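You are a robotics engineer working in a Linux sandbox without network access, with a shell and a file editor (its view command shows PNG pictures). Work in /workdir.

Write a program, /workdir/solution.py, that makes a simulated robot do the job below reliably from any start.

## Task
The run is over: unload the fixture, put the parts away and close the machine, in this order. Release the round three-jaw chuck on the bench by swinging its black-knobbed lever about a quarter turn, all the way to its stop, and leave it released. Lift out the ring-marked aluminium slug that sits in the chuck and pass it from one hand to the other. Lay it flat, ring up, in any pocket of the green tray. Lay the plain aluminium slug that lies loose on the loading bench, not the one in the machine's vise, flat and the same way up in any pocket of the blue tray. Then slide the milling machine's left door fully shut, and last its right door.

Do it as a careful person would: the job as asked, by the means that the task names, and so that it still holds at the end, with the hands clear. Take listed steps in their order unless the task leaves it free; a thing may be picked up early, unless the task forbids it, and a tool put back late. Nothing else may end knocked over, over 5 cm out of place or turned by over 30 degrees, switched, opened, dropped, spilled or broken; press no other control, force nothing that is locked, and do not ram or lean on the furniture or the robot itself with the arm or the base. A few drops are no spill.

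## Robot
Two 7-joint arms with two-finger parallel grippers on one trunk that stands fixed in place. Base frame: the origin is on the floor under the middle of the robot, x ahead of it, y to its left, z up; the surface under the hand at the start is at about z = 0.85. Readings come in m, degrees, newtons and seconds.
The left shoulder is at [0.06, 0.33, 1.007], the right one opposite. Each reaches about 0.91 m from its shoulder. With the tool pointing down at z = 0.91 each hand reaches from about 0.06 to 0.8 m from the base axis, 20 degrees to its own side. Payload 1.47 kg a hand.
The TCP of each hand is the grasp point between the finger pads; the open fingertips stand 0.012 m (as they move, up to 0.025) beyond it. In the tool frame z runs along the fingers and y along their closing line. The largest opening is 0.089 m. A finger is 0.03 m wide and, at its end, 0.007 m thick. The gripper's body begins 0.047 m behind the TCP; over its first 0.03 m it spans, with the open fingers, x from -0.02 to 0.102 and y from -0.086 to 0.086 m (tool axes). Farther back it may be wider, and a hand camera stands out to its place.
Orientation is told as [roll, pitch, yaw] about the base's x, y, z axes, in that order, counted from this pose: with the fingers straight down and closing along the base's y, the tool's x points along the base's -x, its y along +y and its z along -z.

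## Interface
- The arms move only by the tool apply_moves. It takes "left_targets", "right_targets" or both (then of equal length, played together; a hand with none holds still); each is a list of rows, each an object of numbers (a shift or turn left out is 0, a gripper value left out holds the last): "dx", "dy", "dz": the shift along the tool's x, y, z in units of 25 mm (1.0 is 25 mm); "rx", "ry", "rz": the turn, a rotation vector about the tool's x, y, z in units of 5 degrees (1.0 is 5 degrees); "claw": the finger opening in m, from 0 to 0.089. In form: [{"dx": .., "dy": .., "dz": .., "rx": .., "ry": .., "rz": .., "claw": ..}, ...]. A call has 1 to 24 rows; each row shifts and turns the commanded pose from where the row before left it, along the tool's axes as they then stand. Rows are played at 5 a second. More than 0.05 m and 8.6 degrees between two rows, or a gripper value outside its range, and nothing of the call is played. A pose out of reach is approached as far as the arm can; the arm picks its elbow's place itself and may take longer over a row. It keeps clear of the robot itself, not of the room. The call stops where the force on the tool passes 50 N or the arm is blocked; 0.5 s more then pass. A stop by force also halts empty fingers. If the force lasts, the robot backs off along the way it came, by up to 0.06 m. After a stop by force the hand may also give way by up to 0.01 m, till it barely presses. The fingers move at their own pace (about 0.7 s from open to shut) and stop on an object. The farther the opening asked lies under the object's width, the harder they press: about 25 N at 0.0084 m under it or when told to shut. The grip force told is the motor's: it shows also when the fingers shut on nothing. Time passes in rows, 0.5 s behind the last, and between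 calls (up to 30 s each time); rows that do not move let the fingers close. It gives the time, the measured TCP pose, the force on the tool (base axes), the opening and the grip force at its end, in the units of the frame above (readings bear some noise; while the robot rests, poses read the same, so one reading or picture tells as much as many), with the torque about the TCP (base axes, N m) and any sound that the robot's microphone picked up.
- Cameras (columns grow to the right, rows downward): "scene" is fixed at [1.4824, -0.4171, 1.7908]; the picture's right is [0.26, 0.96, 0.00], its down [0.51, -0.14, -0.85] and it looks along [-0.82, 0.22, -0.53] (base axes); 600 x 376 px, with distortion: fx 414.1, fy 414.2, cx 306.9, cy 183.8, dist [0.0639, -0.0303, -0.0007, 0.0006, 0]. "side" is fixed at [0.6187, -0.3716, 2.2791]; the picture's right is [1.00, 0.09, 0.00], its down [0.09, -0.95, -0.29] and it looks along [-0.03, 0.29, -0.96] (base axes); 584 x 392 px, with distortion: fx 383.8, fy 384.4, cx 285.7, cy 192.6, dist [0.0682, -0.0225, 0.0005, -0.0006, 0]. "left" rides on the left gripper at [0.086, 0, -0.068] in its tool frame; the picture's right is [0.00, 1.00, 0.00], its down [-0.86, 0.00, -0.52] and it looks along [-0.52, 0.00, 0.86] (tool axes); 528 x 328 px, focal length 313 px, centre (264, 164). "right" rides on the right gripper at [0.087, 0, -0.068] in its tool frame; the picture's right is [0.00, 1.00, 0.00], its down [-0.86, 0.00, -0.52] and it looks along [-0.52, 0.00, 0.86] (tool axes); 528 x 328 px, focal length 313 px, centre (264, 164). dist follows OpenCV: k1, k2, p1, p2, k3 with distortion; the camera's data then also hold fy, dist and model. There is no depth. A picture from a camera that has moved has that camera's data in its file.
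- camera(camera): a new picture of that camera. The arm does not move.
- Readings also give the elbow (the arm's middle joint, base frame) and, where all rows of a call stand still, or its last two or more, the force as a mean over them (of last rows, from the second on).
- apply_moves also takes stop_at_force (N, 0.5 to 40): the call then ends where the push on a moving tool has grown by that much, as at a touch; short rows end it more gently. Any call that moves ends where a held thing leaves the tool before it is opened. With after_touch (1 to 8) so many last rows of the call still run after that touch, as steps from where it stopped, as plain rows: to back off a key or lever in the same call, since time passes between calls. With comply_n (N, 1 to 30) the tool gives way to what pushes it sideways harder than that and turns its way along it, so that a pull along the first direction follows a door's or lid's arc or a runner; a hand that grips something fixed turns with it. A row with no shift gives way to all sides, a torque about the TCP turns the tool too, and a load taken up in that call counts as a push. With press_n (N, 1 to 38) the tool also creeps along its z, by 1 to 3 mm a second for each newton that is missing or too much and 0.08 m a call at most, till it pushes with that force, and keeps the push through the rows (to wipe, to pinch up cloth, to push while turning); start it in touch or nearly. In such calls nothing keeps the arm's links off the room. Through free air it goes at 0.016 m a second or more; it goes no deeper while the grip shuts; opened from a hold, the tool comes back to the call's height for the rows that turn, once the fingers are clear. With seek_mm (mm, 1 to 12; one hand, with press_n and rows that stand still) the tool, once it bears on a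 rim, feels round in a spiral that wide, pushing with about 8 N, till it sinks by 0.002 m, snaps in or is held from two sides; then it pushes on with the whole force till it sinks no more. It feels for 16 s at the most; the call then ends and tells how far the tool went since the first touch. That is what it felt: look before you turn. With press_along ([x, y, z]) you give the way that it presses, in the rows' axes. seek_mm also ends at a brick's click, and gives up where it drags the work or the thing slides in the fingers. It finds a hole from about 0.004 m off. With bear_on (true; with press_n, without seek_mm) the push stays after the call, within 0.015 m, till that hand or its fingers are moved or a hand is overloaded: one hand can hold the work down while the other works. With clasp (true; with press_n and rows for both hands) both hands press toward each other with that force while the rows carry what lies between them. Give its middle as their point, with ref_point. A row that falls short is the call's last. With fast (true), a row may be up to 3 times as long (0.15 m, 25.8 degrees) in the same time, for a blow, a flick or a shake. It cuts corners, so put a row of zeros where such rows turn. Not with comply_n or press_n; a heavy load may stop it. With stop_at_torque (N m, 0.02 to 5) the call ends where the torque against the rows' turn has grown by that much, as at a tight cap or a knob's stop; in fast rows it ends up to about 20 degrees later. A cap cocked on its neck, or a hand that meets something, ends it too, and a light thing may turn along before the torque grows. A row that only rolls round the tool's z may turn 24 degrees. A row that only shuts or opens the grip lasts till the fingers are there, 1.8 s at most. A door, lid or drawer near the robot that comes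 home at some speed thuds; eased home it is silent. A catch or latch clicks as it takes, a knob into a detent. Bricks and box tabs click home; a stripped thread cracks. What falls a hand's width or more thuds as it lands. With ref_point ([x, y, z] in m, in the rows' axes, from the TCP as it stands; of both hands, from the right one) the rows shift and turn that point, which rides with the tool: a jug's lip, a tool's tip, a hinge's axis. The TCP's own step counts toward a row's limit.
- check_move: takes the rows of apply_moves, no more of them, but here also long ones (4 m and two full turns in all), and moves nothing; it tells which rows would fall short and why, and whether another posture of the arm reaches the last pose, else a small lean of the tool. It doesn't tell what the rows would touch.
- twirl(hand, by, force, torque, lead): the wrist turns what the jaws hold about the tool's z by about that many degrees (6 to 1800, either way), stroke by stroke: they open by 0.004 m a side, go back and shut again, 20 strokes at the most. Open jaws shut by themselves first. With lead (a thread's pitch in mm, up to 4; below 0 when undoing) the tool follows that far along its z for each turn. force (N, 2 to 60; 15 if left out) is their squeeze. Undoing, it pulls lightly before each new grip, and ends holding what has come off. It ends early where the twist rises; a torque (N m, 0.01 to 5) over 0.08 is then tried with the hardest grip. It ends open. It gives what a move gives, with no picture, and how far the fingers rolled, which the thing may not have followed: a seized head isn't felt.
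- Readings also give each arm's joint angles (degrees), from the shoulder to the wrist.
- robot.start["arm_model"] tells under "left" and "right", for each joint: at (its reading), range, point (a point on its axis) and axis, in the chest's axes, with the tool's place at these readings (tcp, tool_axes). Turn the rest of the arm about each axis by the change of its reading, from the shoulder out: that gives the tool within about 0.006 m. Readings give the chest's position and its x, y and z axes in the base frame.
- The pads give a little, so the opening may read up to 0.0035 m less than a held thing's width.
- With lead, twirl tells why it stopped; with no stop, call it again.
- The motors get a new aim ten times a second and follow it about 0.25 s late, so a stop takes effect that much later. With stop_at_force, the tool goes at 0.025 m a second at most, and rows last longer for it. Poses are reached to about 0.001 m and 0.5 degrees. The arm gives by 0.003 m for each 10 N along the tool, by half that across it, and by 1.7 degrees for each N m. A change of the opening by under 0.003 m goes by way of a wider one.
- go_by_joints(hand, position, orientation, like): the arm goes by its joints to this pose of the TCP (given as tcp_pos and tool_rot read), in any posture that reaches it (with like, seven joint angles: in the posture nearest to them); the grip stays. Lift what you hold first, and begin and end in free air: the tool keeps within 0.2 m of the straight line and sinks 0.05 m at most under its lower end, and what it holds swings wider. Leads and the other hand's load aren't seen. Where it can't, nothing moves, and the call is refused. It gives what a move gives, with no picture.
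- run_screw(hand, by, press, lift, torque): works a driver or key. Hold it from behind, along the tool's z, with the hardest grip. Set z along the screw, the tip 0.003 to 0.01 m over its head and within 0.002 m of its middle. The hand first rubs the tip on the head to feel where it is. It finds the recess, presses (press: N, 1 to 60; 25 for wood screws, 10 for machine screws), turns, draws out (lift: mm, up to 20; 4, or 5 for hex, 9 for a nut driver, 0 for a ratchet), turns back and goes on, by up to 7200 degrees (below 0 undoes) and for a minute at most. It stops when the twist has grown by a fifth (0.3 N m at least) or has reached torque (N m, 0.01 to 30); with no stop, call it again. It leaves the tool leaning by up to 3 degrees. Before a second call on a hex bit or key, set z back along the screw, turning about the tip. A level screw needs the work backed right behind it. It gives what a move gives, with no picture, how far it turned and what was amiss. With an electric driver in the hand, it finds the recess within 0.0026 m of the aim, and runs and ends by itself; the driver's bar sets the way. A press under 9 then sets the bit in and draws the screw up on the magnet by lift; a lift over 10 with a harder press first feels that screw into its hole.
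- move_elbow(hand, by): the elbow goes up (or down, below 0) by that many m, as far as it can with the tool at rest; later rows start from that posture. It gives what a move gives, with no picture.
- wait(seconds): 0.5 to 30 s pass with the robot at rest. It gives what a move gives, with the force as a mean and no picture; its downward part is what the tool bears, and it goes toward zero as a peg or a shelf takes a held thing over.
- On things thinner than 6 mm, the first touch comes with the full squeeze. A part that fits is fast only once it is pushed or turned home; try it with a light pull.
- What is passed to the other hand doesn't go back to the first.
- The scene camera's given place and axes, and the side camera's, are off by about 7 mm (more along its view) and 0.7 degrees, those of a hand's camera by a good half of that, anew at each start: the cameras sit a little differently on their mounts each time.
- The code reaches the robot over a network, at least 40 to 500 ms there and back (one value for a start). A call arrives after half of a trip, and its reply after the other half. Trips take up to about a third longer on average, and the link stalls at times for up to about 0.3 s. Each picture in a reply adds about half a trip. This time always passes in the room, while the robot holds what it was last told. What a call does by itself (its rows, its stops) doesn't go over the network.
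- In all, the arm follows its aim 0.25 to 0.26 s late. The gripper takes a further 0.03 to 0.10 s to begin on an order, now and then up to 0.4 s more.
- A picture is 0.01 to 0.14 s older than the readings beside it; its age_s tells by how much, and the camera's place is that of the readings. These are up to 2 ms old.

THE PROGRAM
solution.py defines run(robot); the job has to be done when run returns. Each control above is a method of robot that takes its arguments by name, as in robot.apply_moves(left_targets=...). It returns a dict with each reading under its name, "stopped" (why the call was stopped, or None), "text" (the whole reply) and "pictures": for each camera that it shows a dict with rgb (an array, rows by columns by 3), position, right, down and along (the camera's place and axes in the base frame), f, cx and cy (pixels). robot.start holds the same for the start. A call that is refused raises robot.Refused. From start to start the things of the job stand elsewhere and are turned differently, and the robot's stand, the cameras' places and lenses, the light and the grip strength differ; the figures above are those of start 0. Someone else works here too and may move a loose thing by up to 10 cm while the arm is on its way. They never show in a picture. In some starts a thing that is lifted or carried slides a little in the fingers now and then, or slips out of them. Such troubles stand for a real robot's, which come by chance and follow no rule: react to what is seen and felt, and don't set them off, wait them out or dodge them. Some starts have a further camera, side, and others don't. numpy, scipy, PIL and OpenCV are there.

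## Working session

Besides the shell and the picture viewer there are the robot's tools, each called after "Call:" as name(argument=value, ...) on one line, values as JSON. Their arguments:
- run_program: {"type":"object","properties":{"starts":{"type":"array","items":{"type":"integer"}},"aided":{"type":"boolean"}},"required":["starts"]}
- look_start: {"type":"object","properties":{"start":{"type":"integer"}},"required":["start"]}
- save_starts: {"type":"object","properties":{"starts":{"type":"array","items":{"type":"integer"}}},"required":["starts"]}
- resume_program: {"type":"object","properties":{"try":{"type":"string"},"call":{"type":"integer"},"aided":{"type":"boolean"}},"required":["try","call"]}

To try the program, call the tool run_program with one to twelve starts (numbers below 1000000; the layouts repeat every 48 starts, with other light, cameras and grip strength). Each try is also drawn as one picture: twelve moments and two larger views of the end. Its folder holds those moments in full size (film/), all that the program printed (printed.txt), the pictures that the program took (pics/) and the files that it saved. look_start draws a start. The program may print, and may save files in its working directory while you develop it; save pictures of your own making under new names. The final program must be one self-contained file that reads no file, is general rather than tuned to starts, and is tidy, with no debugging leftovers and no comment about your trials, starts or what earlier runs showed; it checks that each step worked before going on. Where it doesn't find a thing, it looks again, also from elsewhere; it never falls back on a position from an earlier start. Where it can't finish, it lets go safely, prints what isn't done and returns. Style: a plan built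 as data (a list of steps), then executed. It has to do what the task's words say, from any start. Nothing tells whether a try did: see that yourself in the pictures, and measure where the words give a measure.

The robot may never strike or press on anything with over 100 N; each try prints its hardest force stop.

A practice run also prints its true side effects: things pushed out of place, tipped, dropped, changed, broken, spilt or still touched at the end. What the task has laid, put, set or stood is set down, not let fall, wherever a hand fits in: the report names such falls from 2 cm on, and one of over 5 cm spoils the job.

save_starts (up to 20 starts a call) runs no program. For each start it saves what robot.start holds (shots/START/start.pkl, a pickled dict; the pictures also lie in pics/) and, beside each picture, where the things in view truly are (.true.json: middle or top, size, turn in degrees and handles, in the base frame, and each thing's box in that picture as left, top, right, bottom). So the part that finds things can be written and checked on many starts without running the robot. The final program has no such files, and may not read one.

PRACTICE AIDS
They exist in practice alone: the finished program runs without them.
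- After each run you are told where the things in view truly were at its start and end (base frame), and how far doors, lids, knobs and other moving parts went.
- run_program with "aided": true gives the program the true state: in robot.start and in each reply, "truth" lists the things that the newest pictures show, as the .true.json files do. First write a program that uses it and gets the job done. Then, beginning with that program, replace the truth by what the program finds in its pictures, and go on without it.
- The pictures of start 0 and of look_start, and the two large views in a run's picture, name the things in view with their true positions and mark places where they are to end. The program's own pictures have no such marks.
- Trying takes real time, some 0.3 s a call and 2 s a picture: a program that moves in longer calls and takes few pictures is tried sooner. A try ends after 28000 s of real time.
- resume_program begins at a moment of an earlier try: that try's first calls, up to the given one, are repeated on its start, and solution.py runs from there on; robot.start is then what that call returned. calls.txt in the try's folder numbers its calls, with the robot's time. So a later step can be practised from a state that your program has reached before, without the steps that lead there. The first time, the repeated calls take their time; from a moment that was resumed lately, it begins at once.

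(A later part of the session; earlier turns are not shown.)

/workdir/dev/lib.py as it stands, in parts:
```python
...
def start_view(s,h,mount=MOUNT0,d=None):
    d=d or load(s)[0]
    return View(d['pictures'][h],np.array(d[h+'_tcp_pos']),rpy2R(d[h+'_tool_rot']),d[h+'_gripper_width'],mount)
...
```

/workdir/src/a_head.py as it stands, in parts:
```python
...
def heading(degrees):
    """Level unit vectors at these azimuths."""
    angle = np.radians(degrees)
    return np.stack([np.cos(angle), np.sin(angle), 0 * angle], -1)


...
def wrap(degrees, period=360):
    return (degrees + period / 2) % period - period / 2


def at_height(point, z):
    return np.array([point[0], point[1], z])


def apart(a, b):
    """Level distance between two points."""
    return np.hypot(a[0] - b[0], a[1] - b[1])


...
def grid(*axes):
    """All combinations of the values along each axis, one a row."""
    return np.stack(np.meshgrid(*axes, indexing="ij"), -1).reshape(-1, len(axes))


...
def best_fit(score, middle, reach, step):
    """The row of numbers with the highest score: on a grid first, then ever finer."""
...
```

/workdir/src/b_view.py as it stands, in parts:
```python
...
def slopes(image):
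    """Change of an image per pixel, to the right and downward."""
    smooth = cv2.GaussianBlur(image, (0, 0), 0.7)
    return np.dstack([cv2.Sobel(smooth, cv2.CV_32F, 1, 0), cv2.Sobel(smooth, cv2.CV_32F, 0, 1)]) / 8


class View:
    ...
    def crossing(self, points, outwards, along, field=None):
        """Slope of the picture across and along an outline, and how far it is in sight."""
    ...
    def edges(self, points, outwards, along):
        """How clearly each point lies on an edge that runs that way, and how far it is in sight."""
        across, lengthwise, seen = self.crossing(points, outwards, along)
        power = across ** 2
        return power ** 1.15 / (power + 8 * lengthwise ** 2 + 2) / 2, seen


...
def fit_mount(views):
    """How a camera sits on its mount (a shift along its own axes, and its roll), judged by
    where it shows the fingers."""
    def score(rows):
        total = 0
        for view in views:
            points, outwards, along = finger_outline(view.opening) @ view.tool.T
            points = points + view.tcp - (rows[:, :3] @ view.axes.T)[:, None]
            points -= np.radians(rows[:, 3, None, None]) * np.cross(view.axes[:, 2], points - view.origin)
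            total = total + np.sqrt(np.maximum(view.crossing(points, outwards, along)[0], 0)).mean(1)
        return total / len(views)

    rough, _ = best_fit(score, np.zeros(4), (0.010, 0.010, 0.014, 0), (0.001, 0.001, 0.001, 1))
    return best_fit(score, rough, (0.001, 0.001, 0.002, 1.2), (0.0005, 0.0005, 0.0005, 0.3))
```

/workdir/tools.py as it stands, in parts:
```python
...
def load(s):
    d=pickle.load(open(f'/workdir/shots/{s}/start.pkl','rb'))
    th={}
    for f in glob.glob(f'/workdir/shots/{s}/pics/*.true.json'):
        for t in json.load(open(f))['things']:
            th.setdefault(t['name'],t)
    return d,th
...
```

View /workdir/v/a.png

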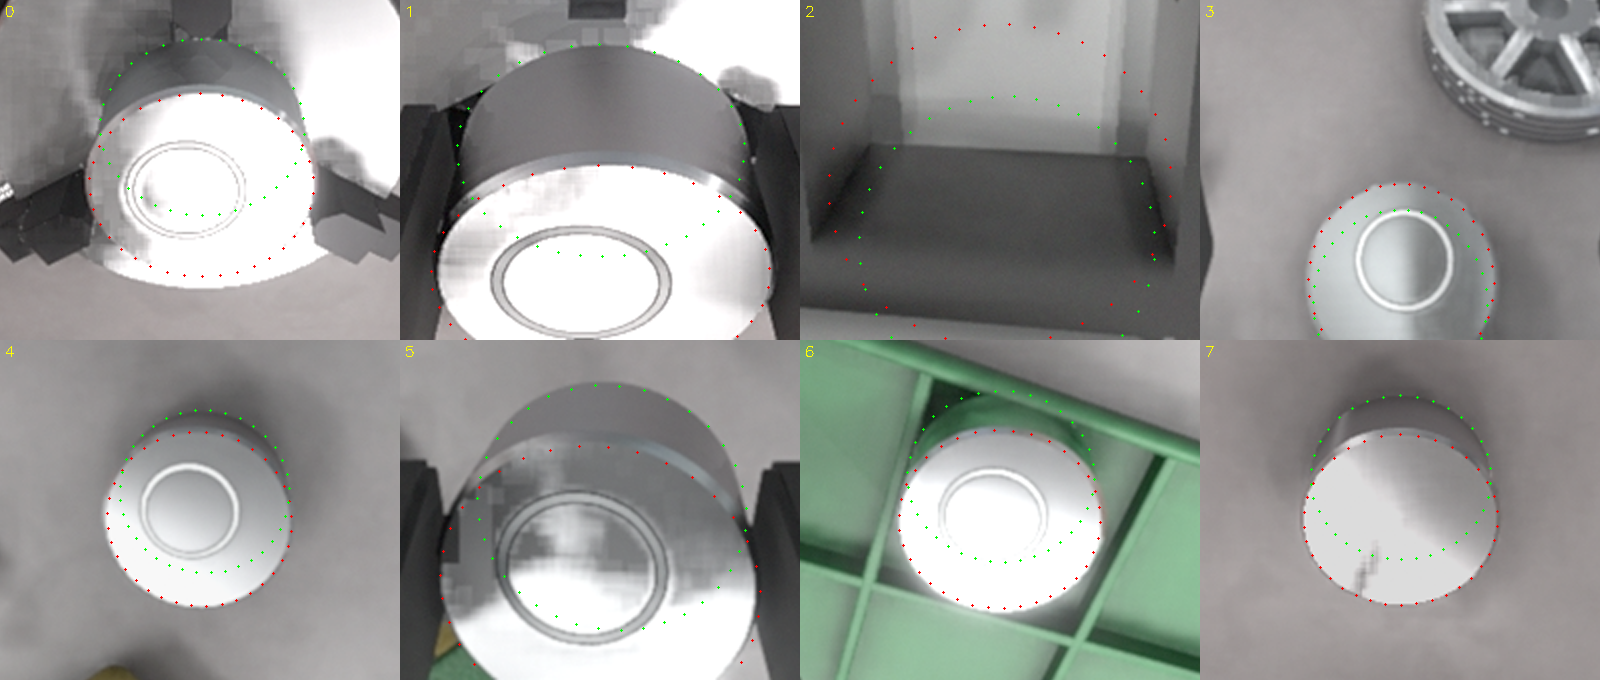

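```bash
cd /workdir && sed -i 's/(0.010, 0.010, 0.014, 0), (0.001, 0.001, 0.001, 1)/(0.010, 0.010, 0.018, 0), (0.001, 0.001, 0.0015, 1)/' src/b_view.py && cat > src/c_find.py <<'EOF'


class Map:
    """A level grid over the bench; rows run along x, columns along y."""

    def __init__(self, middle=(0.54, 0.1), reach=(0.38, 0.75), cell=0.002):
        self.cell = cell
        self.xs, self.ys = (m + np.arange(-r, r + cell / 2, cell) for m, r in zip(middle, reach))
        self.places = grid(self.xs, self.ys, [0.0]).reshape(len(self.xs), len(self.ys), 3)

    def paint(self, view, image, z):
        """An image of a view laid out at height z, and the cells that the view has in sight."""
        pixels = self.cell * view.focal / max(view.origin[2] - z, 0.05)
        if pixels > 1.6:
            image = cv2.GaussianBlur(image, (0, 0), 0.35 * pixels)
        values, seen = view.values(image, self.places + z * Z)
        return values, cv2.erode((seen > 0.99).astype(np.float32), np.ones((3, 3)))

    def offsets(self, reach):
        """The x and y offsets of a square stencil's cells from its middle."""
        count = int(np.ceil(reach / self.cell))
        return np.mgrid[-count:count + 1, -count:count + 1] * self.cell

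    def peaks(self, values, count, spacing):
        """The places and values of the highest peaks."""
        values, found = values.copy(), []
        for _ in range(count):
            cell = np.unravel_index(values.argmax(), values.shape)
            found.append((self.places[cell], values[cell]))
            values[np.linalg.norm(self.places - self.places[cell], axis=2) < spacing] = -np.inf
        return found

    def circles(self, views, z, radius):
        """For each cell, how well the views show a level circle about it (1 at best)."""
        dx, dy = self.offsets(radius + 2 * self.cell)
        band = np.maximum(1 - np.abs(np.hypot(dx, dy) - radius) / self.cell, 0)
        band /= band.sum()
        double = 2 * np.arctan2(dy, dx)
        votes, sight = 0, 0
        for view in views:
            grey, seen = self.paint(view, view.grey, z)
            gy, gx = slopes(grey).transpose(2, 0, 1)
            weight = seen / (gx ** 2 + gy ** 2 + 9)
            votes = (votes + spread((gx ** 2 - gy ** 2) * weight, band * np.cos(double))
                     + spread(2 * gx * gy * weight, band * np.sin(double)))
            sight = sight + spread(seen, band)
        return votes / np.maximum(sight, 0.8)


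def spread(values, stencil):
    return cv2.filter2D(values, -1, stencil.astype(np.float32), borderType=cv2.BORDER_CONSTANT)


# --------------------------------------------------------------------------- slugs

Slug = namedtuple("Slug", "middle axis clarity")


def spokes(axes, count):
    """Outward and lengthwise directions round circles with these axes."""
    first = np.cross(axes, [0.48, 0.36, 0.001])
    first /= np.linalg.norm(first, axis=-1, keepdims=True)
    second = np.cross(axes, first)
    angles = np.linspace(0, 2 * np.pi, count, endpoint=False)[:, None]
    first, second = first[..., None, :], second[..., None, :]
    return (np.cos(angles) * first + np.sin(angles) * second,
            np.cos(angles) * second - np.sin(angles) * first)


def slug_clarity(views, middles, axes):
    """How clearly the views show a slug's rims in each of these poses."""
    axes = np.broadcast_to(axes, middles.shape)
    outwards, along = spokes(axes, 40)
    total, sight = 0, 0
    for view in views:
        eye = view.origin - middles
        up = (np.sign((eye * axes).sum(1))[:, None] * axes)[:, None]
        facing = (eye[:, None] * outwards).sum(2) > SLUG_RADIUS
        wall = SLUG_HEIGHT / 2 - SLUG_CHAMFER
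        for height, radius, weight in ((SLUG_HEIGHT / 2, SLUG_RADIUS - SLUG_CHAMFER, 1.0),
                                       (wall, SLUG_RADIUS, 0.5 * facing), (-wall, SLUG_RADIUS, facing)):
            edge, seen = view.edges(middles[:, None] + height * up + radius * outwards, outwards, along)
            total = total + (edge * seen * weight).sum(1)
            sight = sight + (seen * weight).sum(1)
    return total / np.maximum(sight, 40)


def fit_flat_slug(views, near, reach=0.004, rise=0.0):
    """The flat slug whose middle lies closest to the views' edges round a place."""
    middle, clarity = best_fit(lambda rows: slug_clarity(views, rows, Z), near,
                               (reach, reach, rise), (0.001, 0.001, 0.002))
    return Slug(middle, Z, clarity)


# --------------------------------------------------------------------------- chuck

def darkness(views, points):
    """Mean darkness (0 to 1) over the last but one axis of the points."""
    total, sight = 0, 0
    for view in views:
        grey, seen = view.values(view.grey, points)
        total = total + (np.clip((100 - grey) / 50, 0, 1) * seen).sum(-1)
        sight = sight + seen.sum(-1)
    return total / np.maximum(sight, points.shape[-2] / 2)


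def find_chuck(views):
    """The chuck's axis, known by the rims of its foot, its plate and the slug in it."""
    bench = Map()
    rims = ((BENCH + 0.008, CHUCK_FOOT_RADIUS), (CHUCK_PLATE, CHUCK_PLATE_RADIUS),
            (CHUCK_PLATE + SLUG_HEIGHT, SLUG_RADIUS - SLUG_CHAMFER))
    votes = sum(bench.circles(views, z, radius) for z, radius in rims) / len(rims)
    return bench.peaks(votes, 2, 0.03)


# --------------------------------------------------------------------------- trays

Tray = namedtuple("Tray", "middle yaw match")


def tint(view, colour):
    """How surely each pixel has a tray's colour (0 to 1)."""
    hue, saturation, value = cv2.cvtColor(view.rgb, cv2.COLOR_RGB2HSV).transpose(2, 0, 1)
    low, high = TRAY_HUES[colour]
    return (np.clip((saturation - 0.17) / 0.2, 0, 1) * np.clip((value - 15) / 15, 0, 1)
            * ((hue > low) & (hue < high))).astype(np.float32)


def tray_points(rows, local):
    """Points given in a tray's own axes, for trays given as rows of x, y and yaw."""
    local = np.asarray(local, float)
    u, v = heading(rows[..., 2:3]), heading(rows[..., 2:3] + 90)
    return (rows * (1, 1, 0))[..., None, :] + local[:, :1] * u + local[:, 1:2] * v + local[:, 2:] * Z


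def tray_match(views, tints, row):
    """The share of a tray's inside and surround that have the colour they should."""
    inside = grid(*[np.linspace(-h + 0.005, h - 0.005, 25) for h in TRAY_HALF], [TRAY_RIM])
    outside = tray_border(0.02)[0] + TRAY_RIM * Z
    shares = []
    for local, wanted in ((inside, 1), (outside, 0)):
        pairs = [view.values(image, tray_points(row, local)) for view, image in zip(views, tints)]
        right = sum((np.abs(value - wanted) < 0.5) @ seen for value, seen in pairs)
        shares.append(right / max(sum(seen.sum() for _, seen in pairs), 0.1 * len(local)))
    return shares


def tray_border(margin=0.0):
    """Points round a tray's outline in its own axes, with outward and lengthwise directions."""
    rows = []
    for (out, along), (depth, length) in (((X, Y), TRAY_HALF), ((Y, X), TRAY_HALF[::-1])):
        for side, place in itertools.product((-1, 1), np.arange(-length + 0.008, length - 0.006, 0.006)):
            rows.append((side * (depth + margin) * out + place * along, side * out, along))
    return np.array(rows).transpose(1, 0, 2)


def fit_tray(views, colour, row, reach=0.006, swing=4):
    """The tray pose near a row of x, y and yaw whose outline best follows the colour's edge."""
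    tints = [tint(view, colour) for view in views]
    fields = [slopes(image) for image in tints]
    border, outwards, along = tray_border()

    def score(rows):
        points = tray_points(rows, border)
        out, run = (tray_points(rows * (0, 0, 1), local) for local in (outwards, along))
        total = 0
        for view, field in zip(views, fields):
            facing = ((view.origin - points) * out).sum(-1, keepdims=True) > 0
            across, _, seen = view.crossing(points + np.where(facing, BENCH + 0.001, TRAY_RIM - 0.001) * Z,
                                            out, run, field)
            total = total + (np.maximum(-across, 0) * seen).sum(1)
        return total

    row, _ = best_fit(score, row, (reach, reach, swing), (0.001, 0.001, 1))
    return Tray(row * (1, 1, 0), row[2], tray_match(views, tints, row))


def find_tray(views, colour):
    bench = Map(cell=0.004)
    evidence = 0
    for view in views:
        values, seen = bench.paint(view, tint(view, colour), TRAY_RIM - 0.005)
        evidence = evidence + (2 * values - 1) * seen
    evidence = np.clip(evidence, -1, 1).astype(np.float32)
    dx, dy = bench.offsets(np.linalg.norm(TRAY_HALF) + 0.015)
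    best = (-np.inf, None)
    for yaw in range(0, 180, 3):
        (cos, sin, _) = heading(yaw)
        beyond = np.maximum(np.abs(dx * cos + dy * sin) - TRAY_HALF[0], np.abs(dy * cos - dx * sin) - TRAY_HALF[1])
        votes = spread(evidence, np.where(beyond < 0, 1, np.where(beyond < 0.012, -0.3, 0)))
        cell = np.unravel_index(votes.argmax(), votes.shape)
        best = max(best, (votes[cell], at_height(bench.places[cell], yaw)), key=lambda pair: pair[0])
    return fit_tray(views, colour, best[1])
EOF
cat > dev/t3.py <<'EOF'
from dev.lib import *
import time
M=pickle.load(open('v/mounts.pkl','rb'))
for s in range(48):
    d,th=load(s); vs=[start_view(s,h,M[s,h],d) for h in('left','right')]
    line='%2d'%s
    pk=find_chuck(vs); c=np.array(th['chuck lever']['pivot'])
    line+=' ch %4.0f %.2f/%.2f'%(apart(pk[0][0],c)*1000,pk[0][1],pk[1][1])
    b=Map(); pk=b.peaks(b.circles(vs,BENCH+0.03,0.028),5,0.02)
    c=np.array(th['round aluminium slug']['centre']) if 'round aluminium slug' in th else np.zeros(3)
    fs=[(fit_flat_slug(vs,at_height(p,0.865)),q) for p,q in pk]
    good=[(f,q) for f,q in fs if apart(f.middle,c)<0.01]; bad=max([(f,q) for f,q in fs if apart(f.middle,c)>=0.03],key=lambda t:t[0].clarity)
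    line+=' slug '+('%4.1f %.2f %.2f'%(apart(good[0][0].middle,c)*1000,good[0][1],good[0][0].clarity) if good else '  none        ')+' bad %.2f %.2f @%5.2f,%5.2f'%(bad[1],bad[0].clarity,*(bad[0].middle[:2]-[0,th['chuck lever']['pivot'][1]]))
    for col,n in(('green','done tray'),('blue','raw tray')):
        t=find_tray(vs,col); line+=' | %4.1f %4.1f %.2f %.2f'%(apart(t.middle,th[n]['top'])*1000,wrap(t.yaw-th[n]['yaw'],180),*t.match)
    print(line,flush=True)
EOF
time python -m dev.t3
```

```text
 0 ch    6 0.53/0.37 slug  4.7 0.97 1.12 bad 0.56 0.51 @ 0.32,-0.59 |  2.0 -0.8 1.00 1.00 |  1.6  0.0 1.00 1.00
 1 ch    4 0.51/0.26 slug  4.1 0.64 1.14 bad 0.67 0.57 @ 0.69, 0.06 |  3.0 -0.4 1.00 1.00 |  1.6 -0.5 1.00 1.00
 2 ch    3 0.54/0.29 slug  1.4 0.96 1.16 bad 0.60 0.49 @ 0.68, 0.04 |  1.0  0.1 1.00 1.00 |  1.9  0.4 1.00 1.00
 3 ch    2 0.51/0.30 slug  0.6 0.92 1.01 bad 0.58 0.45 @ 0.36,-0.66 |  5.4  0.8 0.97 1.00 |  2.0  0.0 1.00 1.00
 4 ch    6 0.47/0.32 slug  6.5 0.97 1.14 bad 0.50 0.48 @ 0.60,-0.59 |  1.3 -0.5 0.98 1.00 |  4.9 -0.2 0.99 1.00
 5 ch   13 0.50/0.37 slug  5.6 0.99 1.15 bad 0.54 0.47 @ 0.60,-0.59 |  5.6  0.1 1.00 1.00 |  3.5  0.2 1.00 1.00
 6 ch    7 0.43/0.37 slug  2.5 0.70 0.66 bad 0.49 0.49 @ 0.68, 0.03 |  2.9 -1.1 1.00 1.00 |  0.3  0.1 1.00 1.00
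 7 ch   10 0.52/0.31 slug  4.9 0.76 0.85 bad 0.61 0.44 @ 0.25,-0.33 |  3.5 -0.1 1.00 1.00 |  3.1  0.4 1.00 1.00
 8 ch    6 0.57/0.34 slug  1.4 0.96 1.10 bad 0.52 0.46 @ 0.37,-0.19 |  2.2 -0.5 0.99 1.00 |  1.1 -0.2 1.00 1.00
 9 ch    6 0.57/0.35 slug  0.1 0.95 1.17 bad 0.52 0.47 @ 0.60,-0.60 |  2.0 -0.6 0.99 1.00 |  2.1  0.0 1.00 1.00
10 ch    8 0.56/0.33 slug  3.8 0.69 0.81 bad 0.56 0.47 @ 0.41,-0.72 |  1.0  0.4 1.00 1.00 |  4.4 -0.5 1.00 1.00
11 ch    6 0.52/0.40 slug  3.7 0.89 1.04 bad 0.58 0.44 @ 0.31,-0.68 |  2.0 -0.4 1.00 1.00 |  2.6  0.0 1.00 1.00
12 ch    2 0.55/0.33 slug  1.3 0.90 0.91 bad 0.51 0.41 @ 0.30,-0.60 |  3.0  0.1 1.00 1.00 |  2.5  0.4 1.00 1.00
13 ch   10 0.49/0.34 slug  5.1 0.57 0.66 bad 0.53 0.44 @ 0.28,-0.65 |  3.5  0.2 0.99 1.00 |  1.8 -0.6 1.00 1.00
14 ch    7 0.49/0.36 slug  2.8 0.80 0.88 bad 0.59 0.60 @ 0.28,-0.67 |  3.2  0.4 0.92 1.00 |  2.0 -0.2 1.00 1.00
15 ch    4 0.36/0.35 slug  3.6 0.51 0.50 bad 0.60 0.50 @ 0.34,-0.67 |  3.9 -0.9 0.86 1.00 |  7.1  0.8 0.96 1.00
16 ch    0 0.47/0.32 slug  3.3 0.61 0.72 bad 0.49 0.44 @ 0.25,-0.16 |  2.0 -0.4 1.00 1.00 |  3.5 -0.2 0.99 1.00
17 ch    7 0.52/0.32 slug  1.3 0.98 1.23 bad 0.54 0.41 @ 0.90,-0.00 |  1.1  0.5 1.00 1.00 |  0.1  0.5 1.00 1.00
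18 ch    4 0.50/0.35 slug  1.4 0.94 0.97 bad 0.52 0.48 @ 0.33,-0.71 |  3.3 -0.5 1.00 1.00 |  1.2  0.2 1.00 1.00
19 ch    8 0.47/0.32 slug  5.6 0.93 0.97 bad 0.54 0.41 @ 0.25,-0.38 |  4.0 -0.1 1.00 1.00 |  2.9 -0.1 1.00 1.00
20 ch    7 0.47/0.24 slug  2.2 0.93 1.10 bad 0.48 0.46 @ 0.60,-0.59 |  1.9 -0.1 1.00 1.00 |  1.4 -0.8 1.00 1.00
21 ch    7 0.53/0.33 slug  2.7 0.93 1.05 bad 0.54 0.44 @ 0.26,-0.37 |  2.3 -0.2 1.00 1.00 |  1.7 -0.6 1.00 1.00
22 ch   11 0.54/0.34 slug  4.5 0.96 1.12 bad 0.60 0.56 @ 0.69, 0.01 |  2.2  0.1 0.98 1.00 |  3.2  0.2 1.00 1.00
23 ch    7 0.45/0.37 slug  3.5 0.75 0.79 bad 0.52 0.44 @ 0.37,-0.66 |  3.0 -1.1 1.00 1.00 |  2.3  0.4 1.00 1.00
24 ch    7 0.56/0.34 slug  3.7 0.94 1.14 bad 0.50 0.44 @ 0.39,-0.47 |  1.7  0.4 1.00 1.00 |  1.7  0.0 1.00 1.00
25 ch   11 0.40/0.30 slug  3.1 0.51 0.53 bad 0.50 0.44 @ 0.33,-0.65 |  1.6 -0.9 1.00 1.00 |  2.0 -0.2 1.00 1.00
26 ch    7 0.52/0.32 slug  4.0 0.78 0.82 bad 0.51 0.43 @ 0.59,-0.59 |  0.8  0.4 1.00 1.00 |  0.5 -0.4 1.00 1.00
27 ch    4 0.47/0.34 slug  2.4 0.56 0.65 bad 0.53 0.43 @ 0.33,-0.31 |  0.9  0.4 1.00 1.00 |  2.1  0.5 1.00 1.00
28 ch   14 0.53/0.39 slug  5.2 0.79 0.84 bad 0.65 0.49 @ 0.33,-0.73 |  5.2 -0.8 0.50 1.00 |  3.6 -0.2 1.00 1.00
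29 ch    7 0.57/0.30 slug  2.2 0.70 0.88 bad 0.52 0.48 @ 0.60,-0.59 |  0.7 -0.1 1.00 1.00 |  0.7 -0.1 1.00 1.00
30 ch    6 0.48/0.31 slug  1.3 0.86 0.98 bad 0.50 0.43 @ 0.34,-0.54 |  2.4  0.1 1.00 1.00 |  2.1  0.2 1.00 1.00
31 ch    3 0.56/0.39 slug  1.5 0.83 0.97 bad 0.54 0.44 @ 0.33,-0.72 |  0.4  0.2 0.59 1.00 |  2.5  0.0 1.00 1.00
32 ch    8 0.46/0.32 slug  1.9 0.95 1.10 bad 0.51 0.39 @ 0.26,-0.25 |  2.2 -0.2 1.00 1.00 |  1.1  0.2 1.00 1.00
33 ch    3 0.60/0.29 slug  2.7 0.95 1.18 bad 0.63 0.57 @ 0.70, 0.02 |  2.4 -0.5 1.00 1.00 |  3.1  0.4 1.00 1.00
34 ch    3 0.54/0.36 slug  3.9 0.97 1.21 bad 0.58 0.47 @ 0.33,-0.72 |  0.7  0.0 0.99 1.00 |  1.6  0.5 1.00 1.00
35 ch    8 0.48/0.28 slug  0.6 0.90 0.89 bad 0.56 0.46 @ 0.38,-0.67 |  0.8  0.8 0.96 1.00 |  1.2  0.0 1.00 1.00
36 ch    4 0.47/0.33 slug  2.3 0.78 0.92 bad 0.58 0.53 @ 0.68, 0.04 |  2.1  0.1 1.00 1.00 |  1.8 -1.2 1.00 1.00
37 ch   11 0.42/0.25 slug  4.0 0.69 0.81 bad 0.57 0.53 @ 0.68, 0.04 |  0.9 -0.8 1.00 1.00 |  4.2  0.0 0.99 1.00
38 ch   14 0.64/0.30 slug  6.0 0.92 0.95 bad 0.62 0.57 @ 0.68, 0.02 |  2.5  0.6 1.00 1.00 |  3.8 -0.4 1.00 1.00
39 ch    2 0.49/0.32 slug  3.9 0.98 1.12 bad 0.58 0.45 @ 0.37,-0.71 |  2.6 -0.4 1.00 1.00 |  3.6 -0.8 1.00 1.00
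40 ch   10 0.55/0.30 slug  5.4 0.96 1.16 bad 0.61 0.61 @ 0.69, 0.01 |  2.4 -0.1 0.99 1.00 |  3.3 -0.4 1.00 1.00
41 ch    8 0.43/0.32 slug  1.9 0.62 0.66 bad 0.56 0.44 @ 0.29,-0.66 |  1.1 -0.5 0.98 1.00 |  2.0  0.4 1.00 1.00
42 ch   11 0.48/0.31 slug  4.8 0.74 0.80 bad 0.56 0.45 @ 0.36,-0.18 |  3.7  0.6 1.00 1.00 |  5.9 -0.5 1.00 1.00
43 ch   16 0.40/0.30 slug  3.8 0.97 1.17 bad 0.49 0.53 @ 0.69, 0.03 |  3.7 -0.8 1.00 1.00 |  0.8  0.2 0.99 1.00
44 ch    4 0.53/0.41 slug  0.6 0.84 0.90 bad 0.59 0.52 @ 0.35,-0.70 |  2.6 -0.5 0.99 1.00 |  3.3  0.2 1.00 1.00
45 ch   13 0.41/0.32 slug  7.2 0.57 0.66 bad 0.50 0.49 @ 0.28,-0.63 |  2.6 -0.5 0.99 1.00 |  4.4 -0.5 1.00 1.00
46 ch    6 0.46/0.33 slug  3.5 0.97 1.08 bad 0.65 0.50 @ 0.24,-0.15 |  3.4 -0.4 0.99 1.00 |  1.3  0.1 1.00 1.00
47 ch    6 0.49/0.33 slug  5.1 0.98 1.10 bad 0.60 0.45 @ 0.26,-0.21 |  4.8 -0.2 0.98 1.00 |  2.4  0.8 1.00 1.00
real	1m34.749s
user	1m30.705s
sys	0m4.146s
```

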